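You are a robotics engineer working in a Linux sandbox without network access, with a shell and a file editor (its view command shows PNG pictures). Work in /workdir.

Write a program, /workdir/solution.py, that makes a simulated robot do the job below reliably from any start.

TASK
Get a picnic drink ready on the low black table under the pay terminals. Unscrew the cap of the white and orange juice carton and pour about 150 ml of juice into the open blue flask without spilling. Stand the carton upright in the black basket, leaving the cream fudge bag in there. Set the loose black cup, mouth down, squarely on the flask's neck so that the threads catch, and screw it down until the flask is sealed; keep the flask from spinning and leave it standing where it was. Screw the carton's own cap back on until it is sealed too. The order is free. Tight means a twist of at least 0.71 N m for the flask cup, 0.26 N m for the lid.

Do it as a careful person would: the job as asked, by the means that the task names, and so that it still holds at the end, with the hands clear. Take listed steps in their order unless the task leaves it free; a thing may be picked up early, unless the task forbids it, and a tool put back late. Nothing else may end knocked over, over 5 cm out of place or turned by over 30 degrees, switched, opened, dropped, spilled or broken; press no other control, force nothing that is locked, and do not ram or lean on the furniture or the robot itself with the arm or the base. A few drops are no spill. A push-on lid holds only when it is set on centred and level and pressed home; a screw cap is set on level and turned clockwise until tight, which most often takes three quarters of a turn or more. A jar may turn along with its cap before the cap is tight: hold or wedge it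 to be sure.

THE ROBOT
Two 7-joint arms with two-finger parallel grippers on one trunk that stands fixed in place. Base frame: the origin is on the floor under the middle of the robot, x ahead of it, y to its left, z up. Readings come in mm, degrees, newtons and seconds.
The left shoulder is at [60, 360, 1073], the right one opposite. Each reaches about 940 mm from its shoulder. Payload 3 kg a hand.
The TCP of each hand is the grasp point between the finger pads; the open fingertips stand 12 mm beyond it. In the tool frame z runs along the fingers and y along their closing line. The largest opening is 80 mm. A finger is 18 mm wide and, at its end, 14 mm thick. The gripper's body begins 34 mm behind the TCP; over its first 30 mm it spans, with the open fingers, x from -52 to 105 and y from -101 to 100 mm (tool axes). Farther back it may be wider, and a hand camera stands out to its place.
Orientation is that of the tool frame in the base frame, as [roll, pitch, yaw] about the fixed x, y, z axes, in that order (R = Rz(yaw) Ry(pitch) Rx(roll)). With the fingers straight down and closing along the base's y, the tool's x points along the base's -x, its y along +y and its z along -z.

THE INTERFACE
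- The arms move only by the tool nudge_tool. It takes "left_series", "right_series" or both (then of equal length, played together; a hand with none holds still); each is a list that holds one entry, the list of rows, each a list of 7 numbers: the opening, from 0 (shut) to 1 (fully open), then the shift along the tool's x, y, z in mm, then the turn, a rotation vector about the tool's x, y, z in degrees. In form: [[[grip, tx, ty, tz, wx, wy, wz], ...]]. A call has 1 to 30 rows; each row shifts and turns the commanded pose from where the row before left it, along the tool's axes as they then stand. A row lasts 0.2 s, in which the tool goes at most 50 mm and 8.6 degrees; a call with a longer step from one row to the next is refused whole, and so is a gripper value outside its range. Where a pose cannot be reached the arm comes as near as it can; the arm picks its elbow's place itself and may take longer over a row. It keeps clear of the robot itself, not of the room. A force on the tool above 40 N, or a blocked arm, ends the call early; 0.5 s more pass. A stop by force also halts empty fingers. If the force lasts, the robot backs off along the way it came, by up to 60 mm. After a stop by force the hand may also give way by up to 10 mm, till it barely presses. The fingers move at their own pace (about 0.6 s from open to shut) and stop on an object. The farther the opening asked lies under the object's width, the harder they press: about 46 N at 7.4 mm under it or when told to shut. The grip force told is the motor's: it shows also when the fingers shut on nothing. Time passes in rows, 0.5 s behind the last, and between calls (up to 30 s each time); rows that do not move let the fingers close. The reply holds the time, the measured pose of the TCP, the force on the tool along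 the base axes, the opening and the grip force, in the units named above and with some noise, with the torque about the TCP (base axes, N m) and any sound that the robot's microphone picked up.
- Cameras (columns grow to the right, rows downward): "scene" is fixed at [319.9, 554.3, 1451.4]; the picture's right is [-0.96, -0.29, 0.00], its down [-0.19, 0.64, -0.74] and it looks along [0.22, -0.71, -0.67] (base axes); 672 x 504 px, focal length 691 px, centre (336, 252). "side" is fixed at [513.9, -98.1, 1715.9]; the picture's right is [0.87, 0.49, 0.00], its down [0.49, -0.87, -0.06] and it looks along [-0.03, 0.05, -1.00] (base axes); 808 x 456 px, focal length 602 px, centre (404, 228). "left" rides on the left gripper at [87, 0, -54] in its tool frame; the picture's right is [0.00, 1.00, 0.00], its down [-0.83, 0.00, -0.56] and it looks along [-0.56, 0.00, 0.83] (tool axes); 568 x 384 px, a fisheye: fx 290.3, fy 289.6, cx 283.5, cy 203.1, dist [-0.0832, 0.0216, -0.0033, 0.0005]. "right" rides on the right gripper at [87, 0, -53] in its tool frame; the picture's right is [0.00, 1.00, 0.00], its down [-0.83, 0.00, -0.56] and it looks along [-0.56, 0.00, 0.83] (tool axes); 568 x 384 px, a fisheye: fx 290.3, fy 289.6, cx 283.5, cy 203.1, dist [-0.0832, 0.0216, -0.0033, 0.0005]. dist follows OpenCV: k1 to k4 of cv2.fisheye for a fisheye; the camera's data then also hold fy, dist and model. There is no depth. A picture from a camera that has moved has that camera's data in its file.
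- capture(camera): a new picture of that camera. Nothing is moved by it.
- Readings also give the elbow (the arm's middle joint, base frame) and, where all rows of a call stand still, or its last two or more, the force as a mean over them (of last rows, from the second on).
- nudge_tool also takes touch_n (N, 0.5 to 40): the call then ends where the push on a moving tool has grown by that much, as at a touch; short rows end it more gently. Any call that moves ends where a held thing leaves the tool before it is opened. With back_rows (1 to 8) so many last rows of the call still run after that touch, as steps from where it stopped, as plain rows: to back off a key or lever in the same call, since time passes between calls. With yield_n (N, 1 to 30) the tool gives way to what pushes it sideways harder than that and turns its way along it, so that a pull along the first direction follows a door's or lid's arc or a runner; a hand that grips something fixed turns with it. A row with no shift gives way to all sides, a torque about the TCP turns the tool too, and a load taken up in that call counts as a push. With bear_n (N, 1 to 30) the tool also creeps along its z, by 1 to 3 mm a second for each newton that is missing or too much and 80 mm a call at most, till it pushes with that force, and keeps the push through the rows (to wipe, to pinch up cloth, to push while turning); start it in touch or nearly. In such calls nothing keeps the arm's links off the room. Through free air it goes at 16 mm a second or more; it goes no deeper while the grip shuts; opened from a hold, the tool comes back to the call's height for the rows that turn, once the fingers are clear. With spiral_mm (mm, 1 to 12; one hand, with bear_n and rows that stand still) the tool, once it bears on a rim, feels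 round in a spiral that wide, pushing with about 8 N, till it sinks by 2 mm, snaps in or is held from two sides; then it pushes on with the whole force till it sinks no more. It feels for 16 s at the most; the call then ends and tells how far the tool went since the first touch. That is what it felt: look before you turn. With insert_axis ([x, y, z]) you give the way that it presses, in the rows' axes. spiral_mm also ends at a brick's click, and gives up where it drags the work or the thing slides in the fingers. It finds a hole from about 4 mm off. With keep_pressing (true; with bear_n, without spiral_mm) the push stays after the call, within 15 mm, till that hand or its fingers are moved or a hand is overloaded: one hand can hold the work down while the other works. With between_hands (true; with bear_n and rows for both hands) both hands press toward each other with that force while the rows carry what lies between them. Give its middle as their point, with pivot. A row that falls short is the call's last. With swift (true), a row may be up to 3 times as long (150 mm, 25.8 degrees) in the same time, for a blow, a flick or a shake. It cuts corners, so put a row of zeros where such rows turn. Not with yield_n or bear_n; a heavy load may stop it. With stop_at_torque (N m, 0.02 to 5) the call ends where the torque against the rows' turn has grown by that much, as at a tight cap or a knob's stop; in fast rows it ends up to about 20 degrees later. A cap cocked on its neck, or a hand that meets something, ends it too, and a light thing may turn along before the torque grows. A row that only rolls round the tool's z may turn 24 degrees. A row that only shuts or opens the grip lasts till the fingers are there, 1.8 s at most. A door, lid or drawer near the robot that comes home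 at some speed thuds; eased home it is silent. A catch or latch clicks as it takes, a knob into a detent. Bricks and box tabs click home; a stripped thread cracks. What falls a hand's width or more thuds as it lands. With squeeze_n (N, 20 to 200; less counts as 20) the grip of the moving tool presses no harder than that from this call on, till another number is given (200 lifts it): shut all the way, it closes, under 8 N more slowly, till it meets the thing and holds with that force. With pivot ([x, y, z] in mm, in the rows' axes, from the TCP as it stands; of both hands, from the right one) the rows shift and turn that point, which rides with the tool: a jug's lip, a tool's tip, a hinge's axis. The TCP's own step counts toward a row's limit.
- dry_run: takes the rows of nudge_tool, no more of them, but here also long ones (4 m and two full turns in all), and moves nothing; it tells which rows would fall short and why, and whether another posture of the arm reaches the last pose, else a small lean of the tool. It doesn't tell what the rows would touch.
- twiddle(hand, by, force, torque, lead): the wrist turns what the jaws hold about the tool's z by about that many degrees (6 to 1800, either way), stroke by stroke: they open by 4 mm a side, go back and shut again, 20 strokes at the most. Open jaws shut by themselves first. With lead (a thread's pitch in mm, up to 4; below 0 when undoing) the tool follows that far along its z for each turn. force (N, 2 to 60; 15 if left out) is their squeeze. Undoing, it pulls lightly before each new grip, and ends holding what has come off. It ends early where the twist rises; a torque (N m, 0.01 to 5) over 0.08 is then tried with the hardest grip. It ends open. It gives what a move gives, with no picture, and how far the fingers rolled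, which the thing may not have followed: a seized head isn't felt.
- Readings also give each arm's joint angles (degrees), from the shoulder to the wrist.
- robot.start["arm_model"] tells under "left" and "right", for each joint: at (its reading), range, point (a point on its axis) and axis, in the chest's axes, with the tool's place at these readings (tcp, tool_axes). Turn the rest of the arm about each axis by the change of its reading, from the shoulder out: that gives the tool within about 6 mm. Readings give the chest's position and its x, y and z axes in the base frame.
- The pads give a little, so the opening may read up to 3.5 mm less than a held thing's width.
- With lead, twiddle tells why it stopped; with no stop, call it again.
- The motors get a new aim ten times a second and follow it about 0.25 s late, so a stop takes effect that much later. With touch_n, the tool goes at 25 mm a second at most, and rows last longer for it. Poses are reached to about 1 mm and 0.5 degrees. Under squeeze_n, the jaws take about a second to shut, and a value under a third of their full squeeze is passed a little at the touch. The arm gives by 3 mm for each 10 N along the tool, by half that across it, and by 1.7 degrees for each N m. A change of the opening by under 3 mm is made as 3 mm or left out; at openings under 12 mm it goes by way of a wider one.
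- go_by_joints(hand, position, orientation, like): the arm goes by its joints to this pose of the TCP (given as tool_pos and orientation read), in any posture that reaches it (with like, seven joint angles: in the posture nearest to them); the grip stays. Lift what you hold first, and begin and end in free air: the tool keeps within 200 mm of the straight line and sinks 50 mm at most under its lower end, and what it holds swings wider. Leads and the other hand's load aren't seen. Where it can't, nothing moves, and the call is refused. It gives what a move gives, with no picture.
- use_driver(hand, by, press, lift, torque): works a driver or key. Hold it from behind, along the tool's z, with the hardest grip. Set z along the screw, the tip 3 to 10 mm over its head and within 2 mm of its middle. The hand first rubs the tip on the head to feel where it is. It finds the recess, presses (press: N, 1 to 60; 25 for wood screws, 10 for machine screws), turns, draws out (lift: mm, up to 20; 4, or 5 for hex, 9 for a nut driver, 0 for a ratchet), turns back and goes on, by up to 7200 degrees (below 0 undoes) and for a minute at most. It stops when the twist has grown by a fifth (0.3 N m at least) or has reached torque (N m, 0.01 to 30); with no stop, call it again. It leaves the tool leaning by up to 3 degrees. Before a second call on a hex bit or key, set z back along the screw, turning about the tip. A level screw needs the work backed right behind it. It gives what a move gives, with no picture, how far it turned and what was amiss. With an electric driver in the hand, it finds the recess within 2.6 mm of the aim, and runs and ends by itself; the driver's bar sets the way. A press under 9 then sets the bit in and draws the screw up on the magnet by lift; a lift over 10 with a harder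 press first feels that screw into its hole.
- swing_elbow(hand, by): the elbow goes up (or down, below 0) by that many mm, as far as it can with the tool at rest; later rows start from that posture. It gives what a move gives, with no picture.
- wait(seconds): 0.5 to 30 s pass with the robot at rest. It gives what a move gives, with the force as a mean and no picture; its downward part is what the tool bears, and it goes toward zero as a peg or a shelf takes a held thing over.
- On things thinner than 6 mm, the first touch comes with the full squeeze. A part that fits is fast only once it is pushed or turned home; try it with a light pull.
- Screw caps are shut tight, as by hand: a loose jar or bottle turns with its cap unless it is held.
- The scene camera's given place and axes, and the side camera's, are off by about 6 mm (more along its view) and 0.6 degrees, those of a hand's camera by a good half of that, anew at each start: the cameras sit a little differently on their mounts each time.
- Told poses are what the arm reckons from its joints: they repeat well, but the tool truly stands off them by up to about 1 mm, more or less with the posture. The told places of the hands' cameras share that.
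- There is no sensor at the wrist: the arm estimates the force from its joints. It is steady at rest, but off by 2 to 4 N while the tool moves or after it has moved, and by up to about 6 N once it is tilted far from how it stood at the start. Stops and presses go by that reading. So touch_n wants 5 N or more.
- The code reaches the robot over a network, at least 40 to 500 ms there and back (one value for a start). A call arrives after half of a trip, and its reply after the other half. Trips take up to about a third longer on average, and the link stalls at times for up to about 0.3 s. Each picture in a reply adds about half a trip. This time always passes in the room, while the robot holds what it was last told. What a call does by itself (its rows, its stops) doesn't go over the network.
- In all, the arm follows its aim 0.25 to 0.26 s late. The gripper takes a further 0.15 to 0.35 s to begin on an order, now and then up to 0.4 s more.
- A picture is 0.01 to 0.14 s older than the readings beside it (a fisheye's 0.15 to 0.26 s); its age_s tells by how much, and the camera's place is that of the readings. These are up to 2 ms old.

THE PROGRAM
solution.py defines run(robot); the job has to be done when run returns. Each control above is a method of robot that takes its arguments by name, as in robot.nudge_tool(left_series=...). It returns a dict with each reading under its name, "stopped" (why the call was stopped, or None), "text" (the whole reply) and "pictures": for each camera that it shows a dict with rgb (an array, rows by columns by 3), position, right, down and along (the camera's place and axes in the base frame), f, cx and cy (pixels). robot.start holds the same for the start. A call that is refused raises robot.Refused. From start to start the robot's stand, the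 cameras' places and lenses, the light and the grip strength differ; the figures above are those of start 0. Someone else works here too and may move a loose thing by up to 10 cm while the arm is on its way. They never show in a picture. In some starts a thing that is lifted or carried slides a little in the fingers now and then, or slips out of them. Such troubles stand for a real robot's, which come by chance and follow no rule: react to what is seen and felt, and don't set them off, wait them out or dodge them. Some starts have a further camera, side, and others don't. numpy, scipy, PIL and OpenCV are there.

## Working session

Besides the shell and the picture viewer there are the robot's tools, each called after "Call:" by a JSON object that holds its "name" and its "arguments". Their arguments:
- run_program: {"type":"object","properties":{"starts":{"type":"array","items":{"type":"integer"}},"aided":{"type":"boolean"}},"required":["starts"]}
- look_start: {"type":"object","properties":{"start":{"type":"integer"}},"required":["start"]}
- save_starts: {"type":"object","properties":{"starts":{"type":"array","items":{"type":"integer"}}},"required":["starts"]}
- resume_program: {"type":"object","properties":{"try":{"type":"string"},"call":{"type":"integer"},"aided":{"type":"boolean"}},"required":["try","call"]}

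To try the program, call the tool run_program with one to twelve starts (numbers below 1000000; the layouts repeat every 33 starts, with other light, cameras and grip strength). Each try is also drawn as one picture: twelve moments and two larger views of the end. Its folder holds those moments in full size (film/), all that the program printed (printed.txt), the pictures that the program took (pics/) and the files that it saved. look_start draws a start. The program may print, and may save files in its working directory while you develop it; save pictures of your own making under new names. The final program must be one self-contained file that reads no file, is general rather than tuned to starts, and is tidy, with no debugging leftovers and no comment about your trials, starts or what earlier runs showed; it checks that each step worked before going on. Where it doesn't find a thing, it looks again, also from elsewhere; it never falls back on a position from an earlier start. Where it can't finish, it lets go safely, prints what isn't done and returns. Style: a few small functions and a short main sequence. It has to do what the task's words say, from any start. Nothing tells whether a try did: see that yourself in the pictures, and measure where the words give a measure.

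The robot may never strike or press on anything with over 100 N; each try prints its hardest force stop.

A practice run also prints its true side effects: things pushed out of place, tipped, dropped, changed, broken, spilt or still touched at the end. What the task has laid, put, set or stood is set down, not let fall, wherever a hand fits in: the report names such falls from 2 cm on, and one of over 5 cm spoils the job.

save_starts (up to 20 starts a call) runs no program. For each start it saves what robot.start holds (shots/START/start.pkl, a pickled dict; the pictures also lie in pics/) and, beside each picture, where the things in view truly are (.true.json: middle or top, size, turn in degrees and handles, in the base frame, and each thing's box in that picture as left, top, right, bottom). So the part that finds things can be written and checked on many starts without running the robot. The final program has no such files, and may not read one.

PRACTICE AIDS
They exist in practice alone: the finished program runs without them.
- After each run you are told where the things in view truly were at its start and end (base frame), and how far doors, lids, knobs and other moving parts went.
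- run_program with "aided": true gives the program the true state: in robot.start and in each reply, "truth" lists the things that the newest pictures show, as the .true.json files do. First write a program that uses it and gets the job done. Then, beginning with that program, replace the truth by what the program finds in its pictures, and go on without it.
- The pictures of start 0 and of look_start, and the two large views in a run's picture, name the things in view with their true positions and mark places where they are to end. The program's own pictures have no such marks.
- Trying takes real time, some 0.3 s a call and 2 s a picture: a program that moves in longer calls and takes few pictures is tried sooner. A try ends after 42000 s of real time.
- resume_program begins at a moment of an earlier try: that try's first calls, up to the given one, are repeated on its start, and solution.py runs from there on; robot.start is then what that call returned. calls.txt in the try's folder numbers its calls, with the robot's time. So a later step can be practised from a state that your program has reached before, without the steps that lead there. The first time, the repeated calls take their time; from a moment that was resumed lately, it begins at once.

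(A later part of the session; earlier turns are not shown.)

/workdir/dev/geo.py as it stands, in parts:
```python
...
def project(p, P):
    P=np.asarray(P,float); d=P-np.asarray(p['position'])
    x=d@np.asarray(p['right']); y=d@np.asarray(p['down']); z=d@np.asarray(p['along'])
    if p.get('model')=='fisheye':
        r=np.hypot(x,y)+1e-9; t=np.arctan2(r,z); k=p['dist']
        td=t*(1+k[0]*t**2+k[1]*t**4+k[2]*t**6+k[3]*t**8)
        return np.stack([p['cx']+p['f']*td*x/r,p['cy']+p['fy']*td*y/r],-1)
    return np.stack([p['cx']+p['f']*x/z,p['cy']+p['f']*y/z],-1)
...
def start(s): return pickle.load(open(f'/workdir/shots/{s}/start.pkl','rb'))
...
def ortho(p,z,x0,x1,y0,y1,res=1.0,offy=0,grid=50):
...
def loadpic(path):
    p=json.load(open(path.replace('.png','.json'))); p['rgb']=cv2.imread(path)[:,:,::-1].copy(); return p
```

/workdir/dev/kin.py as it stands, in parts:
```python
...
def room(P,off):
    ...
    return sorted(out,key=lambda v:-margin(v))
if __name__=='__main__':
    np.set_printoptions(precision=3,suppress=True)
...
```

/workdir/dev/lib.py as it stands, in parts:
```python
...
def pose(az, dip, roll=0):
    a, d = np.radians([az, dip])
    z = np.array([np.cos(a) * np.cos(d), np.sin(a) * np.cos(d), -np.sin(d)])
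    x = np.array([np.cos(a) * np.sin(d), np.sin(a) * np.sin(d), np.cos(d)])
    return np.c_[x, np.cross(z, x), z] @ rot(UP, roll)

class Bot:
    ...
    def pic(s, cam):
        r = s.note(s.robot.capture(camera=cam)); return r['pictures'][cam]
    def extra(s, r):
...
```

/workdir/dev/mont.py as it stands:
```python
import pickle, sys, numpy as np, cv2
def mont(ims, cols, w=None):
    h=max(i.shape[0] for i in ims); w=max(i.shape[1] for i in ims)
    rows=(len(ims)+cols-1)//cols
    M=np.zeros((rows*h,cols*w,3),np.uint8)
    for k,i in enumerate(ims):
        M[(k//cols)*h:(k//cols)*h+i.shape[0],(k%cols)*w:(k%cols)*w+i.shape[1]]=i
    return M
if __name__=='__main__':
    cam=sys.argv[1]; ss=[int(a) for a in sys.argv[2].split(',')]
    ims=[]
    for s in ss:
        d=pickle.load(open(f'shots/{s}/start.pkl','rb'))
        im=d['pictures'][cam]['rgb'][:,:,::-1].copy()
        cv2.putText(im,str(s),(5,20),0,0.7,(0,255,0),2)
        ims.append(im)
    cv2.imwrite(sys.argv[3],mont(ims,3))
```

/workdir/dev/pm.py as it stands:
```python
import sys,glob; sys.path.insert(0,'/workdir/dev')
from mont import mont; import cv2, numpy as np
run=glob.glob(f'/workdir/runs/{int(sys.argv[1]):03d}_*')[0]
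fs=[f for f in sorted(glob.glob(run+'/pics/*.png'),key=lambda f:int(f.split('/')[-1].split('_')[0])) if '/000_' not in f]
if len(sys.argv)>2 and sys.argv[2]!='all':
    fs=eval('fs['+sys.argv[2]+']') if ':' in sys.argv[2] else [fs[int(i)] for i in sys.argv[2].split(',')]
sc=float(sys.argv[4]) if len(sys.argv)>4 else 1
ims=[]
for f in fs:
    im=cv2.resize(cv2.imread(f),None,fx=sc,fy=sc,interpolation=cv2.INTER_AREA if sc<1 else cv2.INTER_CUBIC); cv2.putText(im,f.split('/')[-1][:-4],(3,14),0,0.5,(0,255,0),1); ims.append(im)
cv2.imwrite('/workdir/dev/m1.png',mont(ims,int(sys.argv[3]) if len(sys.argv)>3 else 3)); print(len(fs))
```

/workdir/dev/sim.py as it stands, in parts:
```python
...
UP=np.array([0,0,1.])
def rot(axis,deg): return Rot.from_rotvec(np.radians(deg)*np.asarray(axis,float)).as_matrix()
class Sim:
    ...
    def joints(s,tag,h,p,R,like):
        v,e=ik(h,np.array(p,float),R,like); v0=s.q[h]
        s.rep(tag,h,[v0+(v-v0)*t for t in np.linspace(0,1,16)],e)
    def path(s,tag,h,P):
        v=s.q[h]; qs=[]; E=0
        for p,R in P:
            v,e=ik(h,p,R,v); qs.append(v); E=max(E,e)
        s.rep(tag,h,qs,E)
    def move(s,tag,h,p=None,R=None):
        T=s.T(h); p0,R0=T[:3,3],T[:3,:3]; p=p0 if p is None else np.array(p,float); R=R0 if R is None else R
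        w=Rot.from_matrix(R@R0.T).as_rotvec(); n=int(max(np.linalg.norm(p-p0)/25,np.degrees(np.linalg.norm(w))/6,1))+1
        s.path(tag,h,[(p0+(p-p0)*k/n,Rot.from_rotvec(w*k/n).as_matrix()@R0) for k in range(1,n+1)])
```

```bash
cd /workdir; cut -c1-190 runs/007_start0/printed.txt | grep -v "T {" | head -24; python3 dev/pm.py 7 1: 4 0.8
```

```text
94.6  right p[ 500.4 -330.4  819.5] o[-54.5, -90.0, -80.4] q[ 28.  45. -40. 151. 132. 115.  13.] f[-3.9  1.8 -2.2] m[ 0.47 -0.52 -0.63] w26.0 gf44.8 stop=None
96.4 standing left p[569.6  83.4 685.6] o[53.0, -89.8, 37.2] q[  4.  66.   5. 100.  94.  85.  13.] f[ 1.   4.4 -2.7] m[-0.36 -0.1  -0.09] w65.8 gf22.0 stop=None
99.7 lifted left p[570.5  83.4 700.8] o[31.4, -89.8, 58.7] q[  3.  64.   5. 102.  94.  84.  14.] f[1.9 3.9 0.5] m[ 0.03  0.04 -0.41] w65.7 gf22.6 stop=None
102.8 lifted left p[569.9  84.7 789.2] o[54.3, -89.9, 35.9] q[  2.  50.   6. 113.  94.  84.  17.] f[ 2.9  3.6 -7. ] m[-0.22 -0.04 -0.22] w65.7 gf22.6 stop=None
107.0  left p[ 556.2 -191.1  791. ] o[71.7, -89.8, 18.4] q[ 22.  61.  18.  90. 112.  63.  20.] f[ 1.8  3.4 -6.5] m[-0.06  0.11  0.01] w65.7 gf22.3 stop=None
113.2 tilt 35 left p[ 531.  -191.4  780.5] o[89.6, -55.2, 0.3] q[ 20.  62.  21.  94. 112.  62.  51.] f[ 3.6  4.  -6.8] m[-0.17 -0.44 -0.33] w65.7 gf22.7 stop=None
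116.8 tilt 40 left p[ 528.5 -190.6  782.4] o[90.3, -49.9, -0.3] q[ 20.  61.  22.  94. 112.  62.  56.] f[ 3.7  3.8 -6.1] m[-0.03 -0.29 -0.24] w65.7 gf22.3 stop=None
120.3 tilt 45 left p[ 528.3 -191.2  785. ] o[89.7, -44.8, 0.2] q[ 19.  61.  22.  94. 112.  62.  61.] f[ 3.3  2.8 -5.4] m[-0.06 -0.39 -0.17] w65.7 gf22.7 stop=None
123.8 tilt 50 left p[ 525.3 -191.3  786.6] o[89.9, -40.2, 0.0] q[ 19.  61.  23.  95. 112.  61.  65.] f[ 2.9  3.3 -3.8] m[-0.18 -0.47 -0.16] w65.7 gf22.4 stop=None
127.4 tilt 55 left p[ 526.2 -190.9  790.7] o[90.2, -35.0, 0.2] q[ 18.  60.  24.  96. 112.  60.  70.] f[ 2.   3.3 -5.3] m[ 0.02 -0.36 -0.22] w65.7 gf23.1 stop=None
131.0 tilt 60 left p[ 521.1 -190.3  797.8] o[89.9, -30.0, -0.1] q[ 17.  59.  24.  97. 112.  60.  75.] f[ 1.6  3.3 -7.1] m[-0.2 -0.4 -0.3] w65.7 gf22.8 stop=None
134.5 tilt 65 left p[ 516.7 -191.7  806.1] o[90.2, -25.4, -0.2] q[ 17.  58.  26.  99. 112.  59.  79.] f[ 2.9  4.1 -5.6] m[-0.04 -0.21 -0.24] w65.7 gf23.4 stop=None
138.1 tilt 70 left p[ 513.7 -191.   814.5] o[89.9, -19.9, 0.0] q[ 16.  57.  27. 100. 112.  59.  84.] f[ 3.7  3.7 -7.6] m[-0.42 -0.18 -0.53] w65.7 gf22.9 stop=None
141.7 tilt 75 left p[ 510.6 -190.8  822.5] o[89.8, -14.8, 0.0] q[ 15.  56.  28. 101. 112.  58.  89.] f[ 1.9  3.8 -7.3] m[-0.27 -0.21 -0.22] w65.7 gf23.1 stop=None
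145.2 tilt 80 left p[ 508.8 -190.6  832.5] o[90.4, -9.9, -0.1] q[ 14.  54.  28. 102. 112.  57.  94.] f[ 2.3  4.  -5.3] m[-0.14 -0.37 -0.05] w65.7 gf22.8 stop=None
148.8 tilt 85 left p[ 507.2 -191.   840.9] o[90.0, -4.9, 0.0] q[ 14.  53.  30. 103. 112.  57.  99.] f[ 3.2  3.  -5.6] m[-0.03 -0.16 -0.25] w65.7 gf23.5 stop=None
12
```

View /workdir/dev/m1.png

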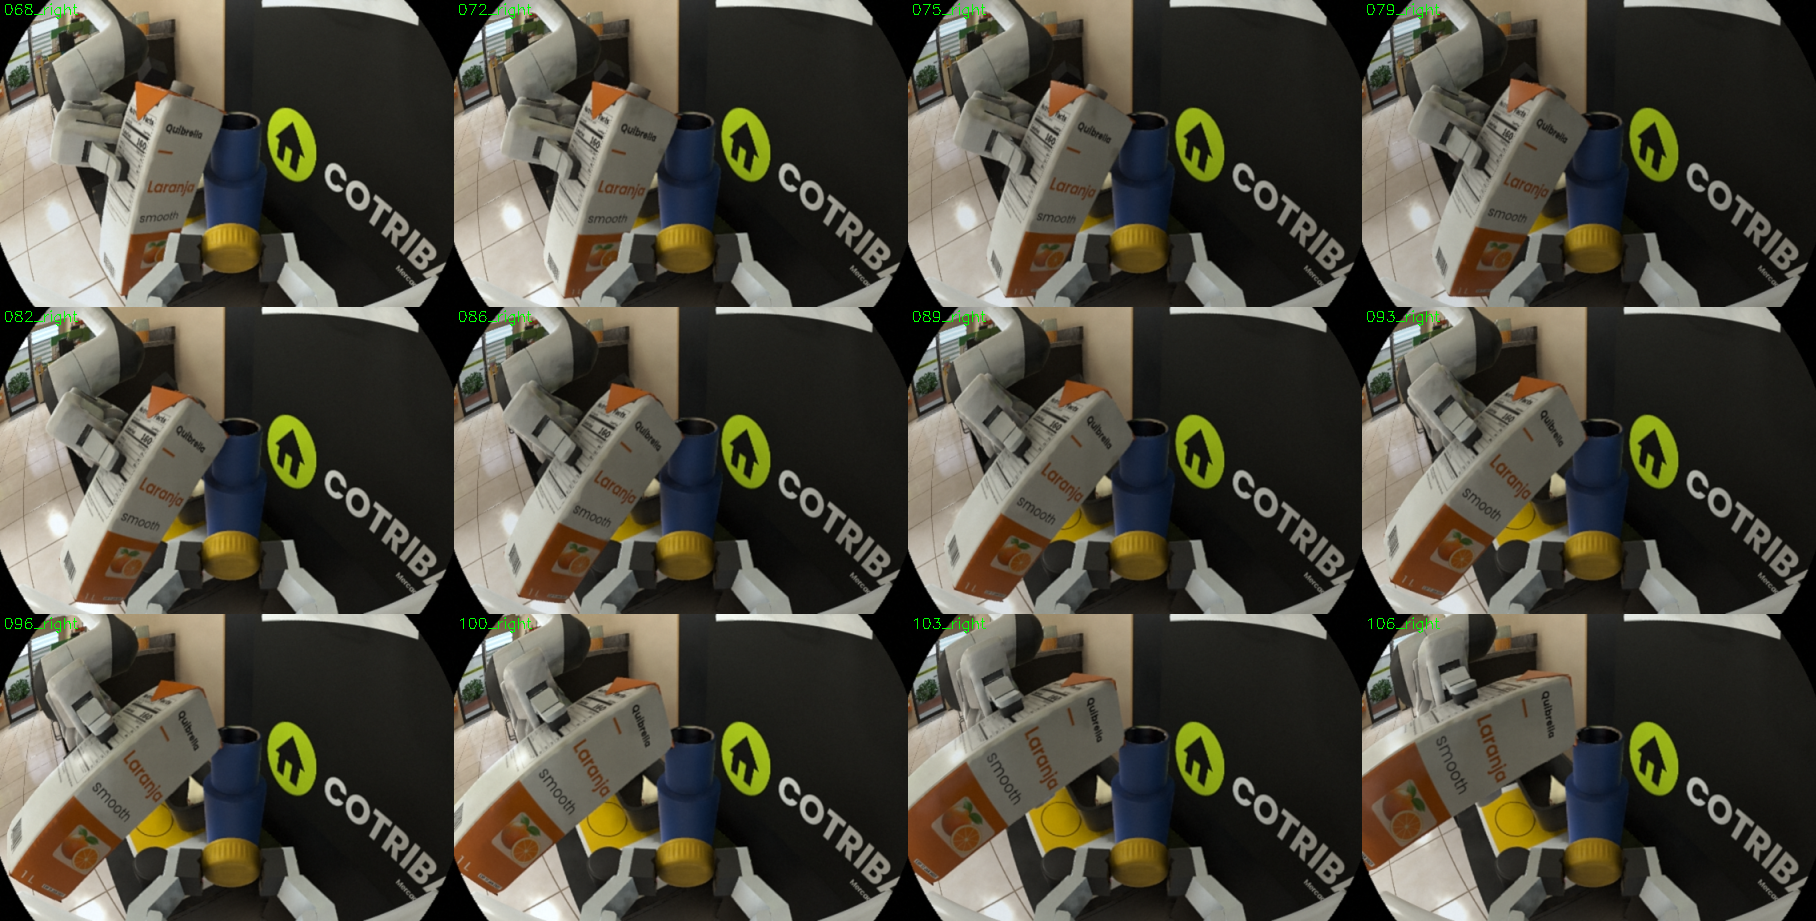

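```bash
cd /workdir; python3 - <<'E'
import cv2
im=cv2.imread('runs/007_start0/film.png'); print(im.shape); cv2.imwrite('dev/m1.png',im[400:])
E
tail -5 runs/007_start0/calls.txt; grep -n "" runs/007_start0/calls.txt | sed -n 41,56p
```

```text
(1000, 1280, 3)
81 145.2 s wait
82 145.5 s capture
83 147.1 s nudge_tool
84 148.8 s wait
85 149.1 s capture
41:41 86.8 s nudge_tool
42:42 94.6 s go_by_joints
43:43 96.4 s wait
44:44 97.9 s nudge_tool
45:45 99.7 s wait
46:46 101.0 s nudge_tool
47:47 102.8 s wait
48:48 103.1 s capture
49:49 104.9 s nudge_tool
50:50 107.0 s nudge_tool
51:51 109.7 s nudge_tool
52:52 110.0 s capture
53:53 111.5 s nudge_tool
54:54 113.2 s wait
55:55 113.5 s capture
56:56 115.0 s nudge_tool
```

View /workdir/dev/m1.png

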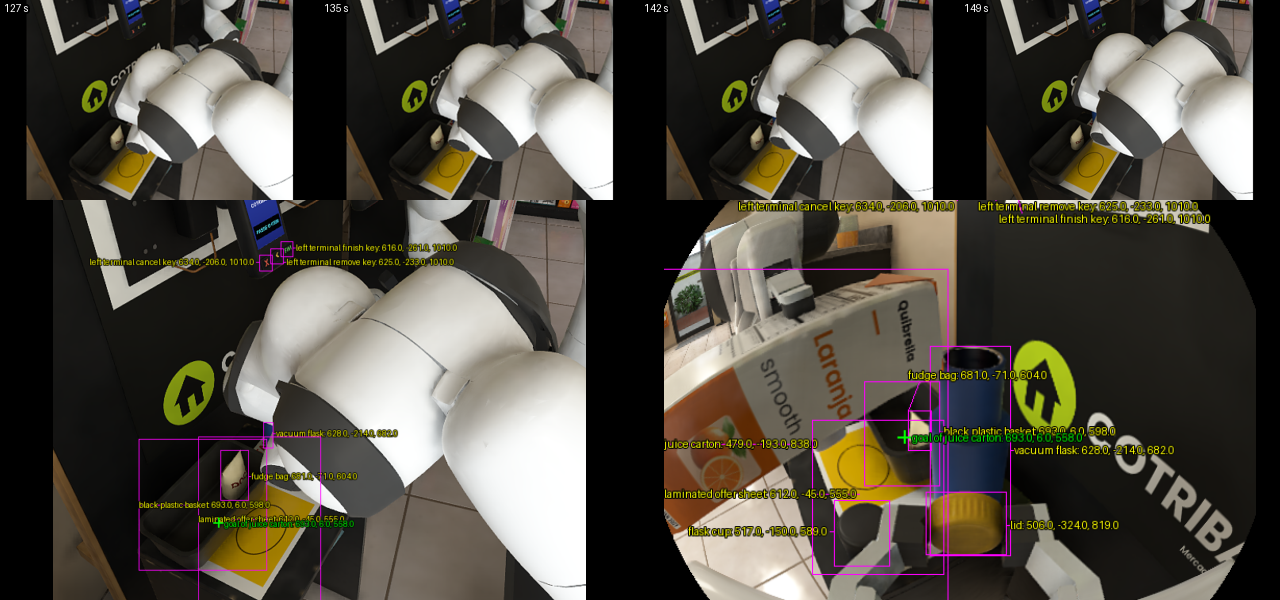

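```bash
cd /workdir; cat > dev/s3.py <<'E'
from sim import *
def carton_clear(s,P):
    out=[]
    for p,R in P:
        pts=np.array([p+R@np.array([x,y,z]) for x in np.linspace(-130,90,12) for y in(-35,35) for z in (-31,39)])
        D=room(pts,s.off); out.append(min((round(d.min()),k) for k,d in D.items()))
    return min(out)
for off in (0,100):
    print('--- off',off); s=Sim(off); o=np.array([0,off,0]); C=np.array([570,80,0.])+o; F=np.array([619,-195,0.])+o; U=np.array([517,-150,0.])+o
    s.move('back','right',[400,-250,1050]); s.move('back','left',[420,330,1050])
    s.joints('entry','right',[470,-80,900],pose(0,0),[70,25,-20,150,-125,80,0])
    s.move('pre','right',C+[-80,0,880]); s.move('pre','right',C+[-80,0,685]); s.move('grasp','right',C+[-4,0,685])
    s.move('overcap','left',C+[0,0,900],pose(90,90)); s.move('cap','left',C+[0,0,790])
    s.move('turn','left',None,pose(150,90)); s.move('turn','left',None,pose(30,90))
    s.move('lift','left',C+[0,0,850]); s.move('aside','left',C+[20,-100,850]);s.move('down','left',C+[20,-100,570]); s.move('up','left',C+[20,-100,900])
    s.move('back','left',[480,330,950])
    Rl=pose(-15,0); lip=F+[0,0,850]; P=[]
    for t in range(0,111,6):
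        Rt=Rl@rot(UP,-t); P.append((lip-104*Rt[:,0]-4*Rt[:,2]+max(0,60-t)*2.5*Rl[:,1],Rt))
    s.move('lift','right',C+[-4,0,780]); s.move('front','right',F+[-120,100,780]); s.move('front','right',F+[-120,-130,780],Rl)
    s.move('topour','right',*P[0]); s.path('pour','right',P[:10]); print(carton_clear(s,P))
    R=pose(-100,0); s.joints('entry','left',[560,100+off,900],R,[10,35,0,120,100,85,15])
    s.move('preflask','left',F+[0,0,785]-80*R[:,2]); s.move('flask','left',F+[0,0,785]-7*R[:,2])
    s.path('pour','right',P[9:]); s.path('unpour','right',P[::-1])
    s.move('out','left',F+[0,0,785]-80*R[:,2]); s.move('out','left',[520,250,950])
    s.move('front','right',F+[-120,-130,780]); s.move('front','right',F+[-120,100,780],pose(0,0)); s.move('back','right',C+[-4,0,780]); s.move('down','right',C+[-4,0,685])
    q=s.q['right'].copy()
    for az in (0,-15):
        s.move('up','right',C+[-4,0,800]); s.move('basket','right',o+[697,45,800],pose(az,0)); s.move('basket','right',o+[697,45,690]); s.move('out','right',o+[640,50,690]); s.q['right']=q
    s.move('out','right',C+[-70,0,685]); s.move('out','right',C+[-70,0,880])
    s.joints('entry','left',[480,100,900],pose(-60,48),[20,10,0,130,0,30,-160])
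    s.move('precup','left',U+[0,0,680],pose(-60,48)); s.move('cup','left',U+[0,0,613]); s.move('cup','left',U+[0,0,900]); s.move('cup','left',[480,150,900])
    R=pose(-5,0); s.move('preflask','right',F+[0,0,880]-110*R[:,2],R); s.move('preflask','right',F+[0,0,650]-110*R[:,2],R); s.move('body','right',F+[0,0,650]-7*R[:,2])
    s.move('overflask','left',F+[0,0,900],pose(-60,48)); s.move('on','left',F+[0,0,815])
    for az in (-110,-90,-70,-50,-30,-10): s.move(f'stroke{az}','left',None,pose(az,48))
E
cd dev; python3 s3.py
```

```text
--- off 0
back          r [ 14. -34.   3. 154.   2.  58.  16.] m20 (137, 'termL') arms192
back          l [ 10. -33.  -6. 154.  -3.  58.   8.] m20 (244, 'cab') arms248
entry         r [  72.   20.  -19.  150. -124.   78.   -6.] m20 (105, 'termL') arms258
pre           r [  74.   35.  -13.  123. -113.   74.  -17.] m28 (95, 'robot') arms172
pre           r [  71.   66.   -9.  103. -111.   78.   -8.] m33 (-12, 'robot') arms193
grasp         r [  66.   70.  -12.   94. -115.   72.  -10.] m29 (7, 'robot') arms199
overcap       l [ 28.  19.   1. 120.  -0.  41. -61.] m21 (185, 'termL') arms95
cap           l [ 28.  32.   0. 119.  -1.  28. -61.] m53 (181, 'termL') arms-13
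turn          l [ 41.  33. -11. 119.  12.  29. -10.] m55 (181, 'termL') arms-12
turn          l [  16.   33.   12.  119.  -14.   29. -112.] m55 (181, 'termL') arms-13
lift          l [  14.   26.   14.  120.  -11.   35. -114.] m54 (175, 'termL') arms35
aside         l [  22.   35.   15.  104.  -12.   43. -107.] m57 (81, 'termL') arms56
down          l [  28.   73.    8.   82.  -17.   26. -104.] m26 (1, 'table') arms-34
up            l [  21.   30.   16.  103.  -11.   48. -108.] m30 (25, 'table') arms-23
back          l [  -2.  -11.    6.  151.    2.   40. -147.] m23 (90, 'termL') arms107
lift          r [  68.   55.  -14.  106. -116.   70.  -12.] m33 (64, 'robot') arms176
front         r [  71.   45.  -19.  137. -123.   79.    7.] m37 (12, 'robot') arms190
front         r [  62.   48.  -27.  150. -127.   82.   23.] m24 (12, 'robot') arms278
topour        r [  54.   57.  -29.  136. -132.   77.   23.] m28 (31, 'robot') arms310
pour          r [  68.   54.  -39.  136. -127.   66.  -34.] m32 (83, 'robot') arms294
(37, 'termL')
entry         l [  8.  35.  -2. 117.  87.  93.  27.] m23 (180, 'cab') arms239
preflask      l [21. 68.  6. 76. 98. 78. 35.] m31 (94, 'wall') arms85
flask         l [ 27.  72.   8.  68. 100.  72.  38.] m27 (84, 'wall') arms32
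pour          r [  85.   48.  -58.  143. -131.   55.  -88.] m31 (41, 'termL') arms29
unpour        r [  54.   57.  -29.  136. -133.   77.   22.] m31 (41, 'termL') arms29
out           l [21. 68.  6. 76. 98. 78. 35.] m29 (87, 'wall') arms69
out           l [ -2.  26. -11. 126.  73. 104.  26.] m35 (50, 'cab') arms136
front         r [  61.   48.  -27.  150. -127.   82.   23.] m24 (18, 'robot') arms305
front         r [  70.   45.  -18.  137. -123.   79.    7.] m25 (12, 'robot') arms266
back          r [  67.   55.  -14.  106. -117.   70.  -13.] m40 (18, 'robot') arms158
down          r [  66.   69.  -12.   94. -115.   72.  -10.] m30 (55, 'table') arms169
up            r [  68.   52.  -14.  108. -117.   70.  -13.] m33 (64, 'robot') arms145
basket        r [  57.   59.  -19.   92. -125.   59.  -13.] m39 (98, 'robot') arms142
basket        r [  54.   76.  -16.   78. -123.   62.  -12.] m23 (56, 'table') arms172
out           r [  59.   72.  -15.   88. -121.   67.  -10.] m24 (56, 'table') arms207
up            r [  68.   52.  -14.  108. -117.   70.  -13.] m33 (64, 'robot') arms145
basket        r [  56.   63.  -15.   85. -106.   66.  -27.] m36 (99, 'robot') arms135
basket        r [  53.   80.  -13.   68. -105.   67.  -26.] m19 (56, 'table') arms144
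out           r [  58.   75.  -12.   80. -104.   72.  -21.] m21 (56, 'table') arms187
out           r [  70.   66.   -9.  102. -112.   78.   -8.] m31 (-2, 'robot') arms220
out           r [  73.   36.  -13.  122. -114.   73.  -18.] m37 (-2, 'robot') arms88
entry         l [  62.    6.  -29.  144.  112.   21. -209.] m0 (50, 'cab') arms-36 ERR360
precup        l [ 116.   99.  -79.  107.  157.   71. -209.] m0 (92, 'robot') arms-90 ERR241
cup           l [ 103.   99.  -64.   95.  164.   71. -209.] m0 (38, 'robot') arms-57 ERR109
cup           l [ 110.   86.  -82.  118.  147.   88. -201.] m1 (54, 'robot') arms-86
cup           l [  99.   99.  -85.  152.  152.  135. -209.] m0 (87, 'termL') arms-80 ERR28
preflask      r [  66.   23.  -26.  153. -133.   79.    2.] m21 (98, 'robot') arms-22
preflask      r [  59.   68.  -13.  125. -122.   86.   17.] m23 (8, 'robot') arms4
body          r [  53.   71.  -19.  113. -130.   78.   14.] m28 (16, 'table') arms7
overflask     l [  96.   99. -104.   96.  147.   82. -209.] m0 (-15, 'termL') arms-84 ERR175
on            l [  97.   99.  -86.   92.  160.   71. -209.] m0 (-12, 'termL') arms-78 ERR103
stroke-110    l [  71.   99. -120.   79.  164.  116. -209.] m0 (-20, 'termL') arms-83 ERR289
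stroke-90     l [  67.   99. -135.   86.  164.  118. -209.] m0 (-5, 'termL') arms-29 ERR174
stroke-70     l [  61.   99. -147.   88.  164.  119. -209.] m0 (77, 'termL') arms-9 ERR93
stroke-50     l [  63.   99. -151.   87.  151.  116. -208.] m0 (110, 'termL') arms-3
stroke-30     l [  69.   99. -151.   86.  134.  108. -195.] m0 (93, 'termL') arms-37
stroke-10     l [  69.   99. -154.   80.  122.  106. -178.] m0 (77, 'termL') arms-46
--- off 100
back          r [ 14. -34.   3. 154.   2.  58.  16.] m20 (136, 'termL') arms192
back          l [ 10. -33.  -6. 154.  -3.  58.   8.] m20 (216, 'termL') arms248
entry         r [  72.   20.  -19.  150. -124.   78.   -6.] m20 (89, 'termL') arms258
pre           r [  74.   44.   -9.  105. -107.   73.  -27.] m28 (95, 'robot') arms99
pre           r [  72.   73.   -7.   83. -106.   76.  -20.] m26 (-12, 'robot') arms116
grasp         r [  66.   78.  -10.   73. -109.   70.  -23.] m21 (7, 'robot') arms192
overcap       l [ 26.  13.  -6. 129.   2.  38. -72.] m21 (185, 'termL') arms95
cap           l [ 24.  28.  -4. 128.   5.  24. -74.] m45 (181, 'termL') arms-13
turn          l [ 37.  29. -16. 127.  18.  25. -23.] m46 (181, 'termL') arms-12
turn          l [  12.   28.    7.  128.   -8.   24. -125.] m46 (181, 'termL') arms-13
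lift          l [  10.   20.    9.  129.   -6.   31. -126.] m45 (175, 'termL') arms35
aside         l [  18.   27.   10.  116.   -8.   37. -117.] m47 (81, 'termL') arms56
down          l [  23.   67.    4.   96.  -12.   17. -114.] m32 (1, 'table') arms-36
up            l [  17.   22.   11.  116.   -6.   42. -118.] m36 (25, 'table') arms-27
back          l [   2.  -11.    2.  151.    1.   40. -146.] m23 (88, 'termL') arms109
lift          r [  68.   63.  -11.   87. -110.   69.  -24.] m25 (64, 'robot') arms104
front         r [  73.   48.  -15.  125. -116.   76.   -3.] m39 (12, 'robot') arms121
front         r [  67.   45.  -22.  144. -116.   79.   12.] m30 (12, 'robot') arms252
topour        r [  60.   54.  -25.  131. -123.   74.   13.] m33 (31, 'robot') arms288
pour          r [  69.   51.  -32.  130. -118.   67.  -47.] m41 (83, 'robot') arms283
(37, 'termL')
entry         l [  1.  36.  -8. 117.  79. 101.  26.] m23 (187, 'cab') arms249
preflask      l [14. 62.  3. 86. 93. 85. 31.] m37 (94, 'wall') arms85
flask         l [19. 64.  6. 83. 97. 80. 32.] m35 (84, 'wall') arms32
pour          r [  81.   39.  -46.  137. -120.   60. -106.] m37 (41, 'termL') arms29
unpour        r [  60.   54.  -25.  131. -123.   74.   13.] m37 (41, 'termL') arms29
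out           l [14. 62.  3. 86. 93. 85. 31.] m35 (87, 'wall') arms69
out           l [ -2.  26. -11. 126.  73. 104.  26.] m40 (107, 'wall') arms134
front         r [  67.   45.  -22.  144. -116.   79.   12.] m30 (18, 'robot') arms290
front         r [  73.   48.  -15.  125. -116.   76.   -3.] m32 (12, 'robot') arms209
back          r [  68.   63.  -11.   87. -110.   69.  -24.] m36 (18, 'robot') arms86
down          r [  66.   78.  -10.   73. -109.   70.  -23.] m21 (55, 'table') arms104
up            r [  69.   60.  -12.   89. -110.   68.  -25.] m25 (64, 'robot') arms73
basket        r [  57.   68.  -15.   73. -115.   57.  -27.] m31 (98, 'robot') arms65
basket        r [  54.   88.  -13.   52. -114.   59.  -29.] m11 (56, 'table') arms106
out           r [  60.   81.  -12.   67. -113.   64.  -24.] m14 (56, 'table') arms160
up            r [  69.   60.  -12.   89. -110.   68.  -25.] m25 (64, 'robot') arms73
basket        r [ 56.  75. -11.  61. -99.  68. -41.] m24 (99, 'robot') arms62
basket        r [  49.   99.   -2.    6. -100.   67.  -62.] m0 (78, 'table') arms-7 ERR231
out           r [  53.   99.   -2.    6. -100.   72.  -60.] m0 (135, 'robot') arms-12 ERR242
out           r [  72.   74.   -8.   82. -106.   75.  -21.] m22 (-2, 'robot') arms163
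out           r [  74.   45.  -10.  104. -107.   72.  -27.] m29 (-2, 'robot') arms40
entry         l [  62.    6.  -29.  144.  112.   21. -209.] m0 (143, 'cab') arms-38 ERR360
precup        l [ 121.   99.  -74.  122.  162.   84. -209.] m0 (84, 'robot') arms-90 ERR259
cup           l [ 101.   99.  -60.  108.  164.   88. -209.] m0 (36, 'table') arms-47 ERR98
cup           l [ 106.   89.  -84.  129.  146.  107. -199.] m1 (53, 'robot') arms-81
cup           l [  96.   99.  -87.  149.  146.  138. -209.] m0 (92, 'termL') arms-71 ERR9
preflask      r [  70.   27.  -20.  142. -121.   76.   -6.] m32 (98, 'robot') arms-50
preflask      r [  65.   68.  -12.  116. -115.   81.    7.] m31 (8, 'robot') arms-43
body          r [  58.   72.  -17.  104. -122.   73.    5.] m27 (16, 'table') arms-32
overflask     l [  96.   99. -103.  112.  152.   98. -209.] m0 (-5, 'termL') arms-74 ERR208
on            l [  98.   99.  -82.  108.  164.   86. -209.] m0 (-6, 'termL') arms-77 ERR80
stroke-110    l [  72.   99. -115.   96.  164.  132. -209.] m0 (-20, 'termL') arms-81 ERR325
stroke-90     l [  66.   99. -132.  104.  164.  134. -209.] m0 (9, 'termL') arms-60 ERR209
stroke-70     l [  57.   99. -146.  107.  164.  136. -209.] m0 (114, 'termL') arms-14 ERR129
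stroke-50     l [  49.   99. -159.  106.  163.  137. -209.] m0 (185, 'termL') arms27 ERR54
stroke-30     l [  51.   99. -164.  103.  145.  134. -203.] m0 (192, 'termL') arms24
stroke-10     l [  58.   99. -164.   99.  126.  126. -194.] m0 (179, 'termL') arms3
```

```bash
cd /workdir; cat > dev/t1.py <<'E'
import sys; sys.path.insert(0,'dev')
from geo import *; from mont import mont
def vplane(p,C,res=0.25,U=60,Z=(550,830)):
    d=np.array(C)-np.array(p['position'])[:2]; d/=np.linalg.norm(d); u=np.array([d[1],-d[0],0])
    A,B=np.meshgrid(np.arange(-U,U,res),np.arange(Z[1],Z[0],-res))
    uv=project(p,np.r_[C,0]+A[...,None]*u+B[...,None]*np.array([0,0,1])).astype(np.float32)
    im=cv2.remap(np.ascontiguousarray(p['rgb'][:,:,::-1]),uv[...,0],uv[...,1],cv2.INTER_CUBIC); im=(255*(im/255.)**0.55).astype(np.uint8)
    for a in range(-U+10,U,10): im[::6,int((a+U)/res)]=(0,255,0)
    for z in range(Z[0]+10,Z[1],10):
        r=int((Z[1]-z)/res); im[r,::6]=(0,255,0); cv2.putText(im,str(z),(0,r),0,0.35,(0,255,255),1)
    return im
if __name__=='__main__':
    a=loadpic('runs/003_start0/pics/045_right.png'); b=loadpic('runs/003_start0/pics/048_right.png'); c=loadpic('runs/005_start0/pics/008_left.png')
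    ims=[vplane(a,[619,-195],0.35),vplane(b,[619,-195],0.35),vplane(b,[517,-150],0.35),vplane(c,[570,80],0.35)]
    o=[ortho(start(s)['pictures']['side'],740,100,300,-200,150,1,0) for s in (2,3,4,6)]
    cv2.imwrite('dev/m1.png',np.vstack([mont(ims,4)[:,:1370],mont(o,4)[:,:1370]]))
E
python3 dev/t1.py
```

```text
Traceback (most recent call last):
  File "/workdir/dev/t1.py", line 15, in <module>
    o=[ortho(start(s)['pictures']['side'],740,100,300,-200,150,1,0) for s in (2,3,4,6)]
       ~~~~~^^^^^^^^^^^^^^^^^^^^^^^^^^^^^^^^^^^^^^^^^^^^^^^^^^^^^^^
  File "/workdir/dev/geo.py", line 43, in ortho
    r=int((x1-x)/res); im[r,::4]=(0,255,0); cv2.putText(im,str(x),(0,r),0,0.35,(0,255,255),1)
                       ~~^^^^^^^
IndexError: index 200 is out of bounds for axis 0 with size 200
```

View /workdir/dev/m1.png

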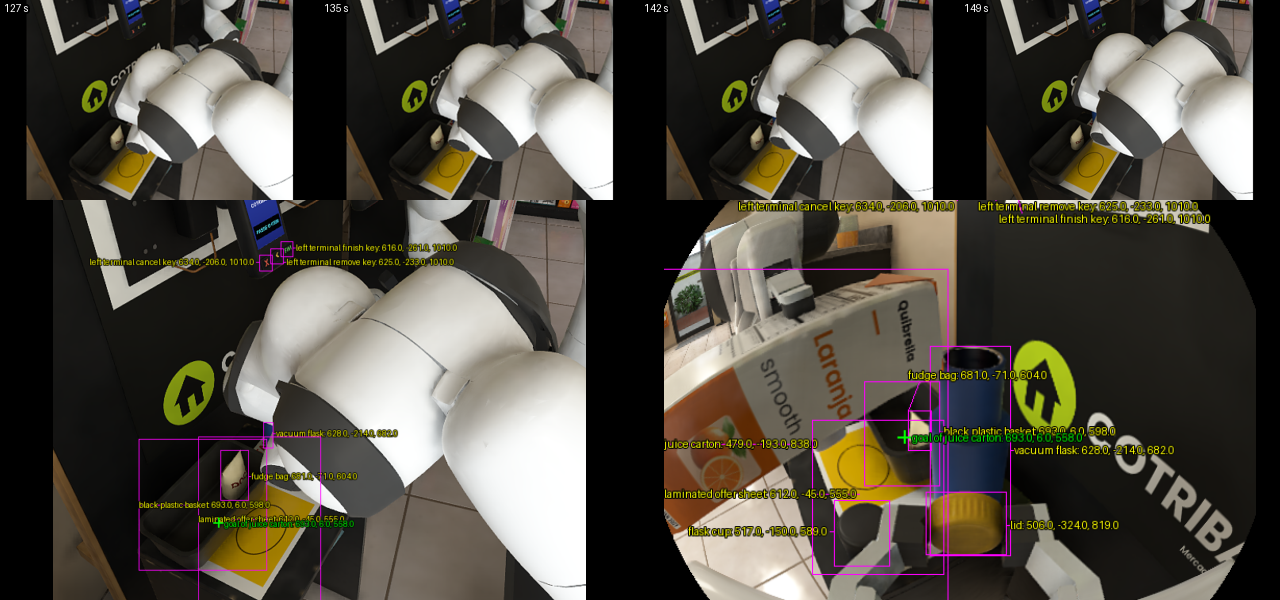

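```bash
cd /workdir; ls; ls dev runs; cat dev/lib.py; cat dev/e5.py; cat dev/mk.sh
```

```text
dev
pics
runs
shots
solution.py
start0
dev:
draw.py
e1.py
e2.py
e3.py
e4.py
e5.py
geo.py
k1.py
kin.py
lib.py
m1.png
m2.png
mk.sh
mont.py
pm.py
s1.py
s2.py
s3.py
sim.py
summ.py
t1.py
t2.py
t3.py
t4.py
t5.py

runs:
003_start0
004_start1
005_start0
006_start0
007_start0
import json, warnings
warnings.simplefilter('ignore')
import numpy as np
import cv2
from scipy.spatial.transform import Rotation as Rot
np.set_printoptions(precision=2, suppress=True, linewidth=160)
UP = np.array([0., 0., 1.])

def rot(axis, deg):
    return Rot.from_rotvec(np.radians(deg) * np.asarray(axis, float)).as_matrix()

def pose(az, dip, roll=0):
    a, d = np.radians([az, dip])
    z = np.array([np.cos(a) * np.cos(d), np.sin(a) * np.cos(d), -np.sin(d)])
    x = np.array([np.cos(a) * np.sin(d), np.sin(a) * np.sin(d), np.cos(d)])
    return np.c_[x, np.cross(z, x), z] @ rot(UP, roll)

class Bot:
    def __init__(s, robot):
        s.robot = robot; s.r = robot.start if 'left_tool_pos' in robot.start else robot.wait(seconds=0.5)
        s.grip = {h: (0.0 if s.r[h + '_grip_force'] > 5 else s.r[h + '_grip_width'] / 80) for h in ('left', 'right')}
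        s.truth = {}
        s.note(s.r)
    def note(s, r):
        if 'left_tool_pos' in r: s.r = r
        for t in r.get('truth', []) or []:
            s.truth[t['name']] = t
        return r
    def p(s, h): return np.array(s.r[h + '_tool_pos'], float)
    def R(s, h): return Rot.from_euler('xyz', s.r[h + '_orientation'], degrees=True).as_matrix()
    def f(s, h): return np.array(s.r[h + '_contact_force'], float)
    def m(s, h): return np.array(s.r[h + '_moment'], float)
    def q(s, h): return np.array(s.r[h + '_joint angles'], float)
    def w(s, h): return s.r[h + '_grip_width']
    def show(s, h, tag=''):
        print(f"{s.r['time_s']:.1f} {tag} {h} p{s.p(h)} o{s.r[h+'_orientation']} q{s.q(h).round(0)} f{s.f(h)} m{s.m(h)} w{s.w(h)} gf{s.r[h+'_grip_force']} stop={s.r['stopped']}")
    def rows(s, h, path):
        p, R = s.p(h), s.R(h); out = []
        for p2, R2 in path:
            out.append([s.grip[h], *(R.T @ (p2 - p)), *np.degrees(Rot.from_matrix(R.T @ R2).as_rotvec())])
            p, R = p2, R2
        return [[float(v) for v in r] for r in out]
    def play(s, h, rows, **kw):
        for i in range(0, len(rows), 30):
            r = s.note(s.robot.nudge_tool(**{h + '_series': [rows[i:i + 30]]}, **kw))
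            extra = [l for l in r['text'].split('\n') if not l.startswith(('left_', 'right_', 'chest', 'time_s')) and 'joints allow' not in l]
            if extra: print('   >>', ' / '.join(extra))
            if r['stopped']: break
        return r
    def line(s, h, p2=None, R2=None, mm=35, deg=7):
        p, R = s.p(h), s.R(h)
        p2 = p if p2 is None else np.asarray(p2, float); R2 = R if R2 is None else R2
        w = Rot.from_matrix(R2 @ R.T).as_rotvec()
        n = max(1, int(np.ceil(max(np.linalg.norm(p2 - p) / mm, np.degrees(np.linalg.norm(w)) / deg))))
        return [(p + (p2 - p) * k / n, Rot.from_rotvec(w * k / n).as_matrix() @ R) for k in range(1, n + 1)]
    def move(s, h, p2=None, R2=None, mm=35, deg=7, **kw):
        return s.play(h, s.rows(h, s.line(h, p2, R2, mm, deg)), **kw)
    def jaw(s, h, mm, **kw):
        s.grip[h] = float(np.clip(mm / 80, 0, 1))
        return s.play(h, [[s.grip[h], 0, 0, 0, 0, 0, 0]], **kw)
    def joints(s, h, p, R, like):
        return s.note(s.robot.go_by_joints(hand=h, position=[float(v) for v in p], orientation=[float(v) for v in Rot.from_matrix(R).as_euler('xyz', degrees=True)], like=[float(v) for v in like]))
    def mf(s, h): return np.array(s.r[h + '_mean force'], float)
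    def wait(s, t): return s.note(s.robot.wait(seconds=t))
    def pic(s, cam):
        r = s.note(s.robot.capture(camera=cam)); return r['pictures'][cam]
    def extra(s, r):
        e = [l for l in r['text'].split('\n') if not l.startswith(('left_', 'right_', 'chest', 'time_s')) and 'joints allow' not in l]
        if e: print('   >>', ' / '.join(e))
    def tr(s, *names):
        for n in names: print('   T', {k: v for k, v in s.truth.get(n, {}).items() if k not in ('box', 'size')})

def run(robot):
    b = Bot(robot)
    C = np.array([570, 80, 0.]); F = np.array([619, -195, 0.])
    b.move('right', [430, -230, 950])
    b.joints('right', [500, -330, 820], pose(45, 0), [37, 43, -37, 146, 145, 107, 18]); b.show('right')
    b.wait(1); b.show('left', 'standing')
    b.move('left', C + [0, 4, 700], mm=5); b.wait(1); b.show('left', 'lifted')
    b.move('left', C + [0, 4, 790]); b.wait(1); b.show('left', 'lifted'); b.pic('left')
    Rl = pose(-90, 0); lip = F + [-8, 0, 850]
    def at(t):
        Rt = Rl @ rot(UP, -t)
        return lip - 104 * Rt[:, 0] - 4 * Rt[:, 2] + max(0, 55 - t) * (1.0 * Rl[:, 1] + 0.8 * UP), Rt
    b.move('left', [500, 0, 800]); b.move('left', *at(0)); b.show('left')
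    b.play('left', b.rows('left', [at(t) for t in range(3, 31, 3)]))
    b.pic('right')
    for t in range(35, 86, 5):
        b.move('left', *at(t), deg=2); b.wait(1); b.show('left', f'tilt {t}'); b.extra(b.r); b.pic('right'); b.tr('juice carton', 'vacuum flask')
#!/bin/bash
cd /workdir; cat dev/lib.py "$1" > solution.py
```

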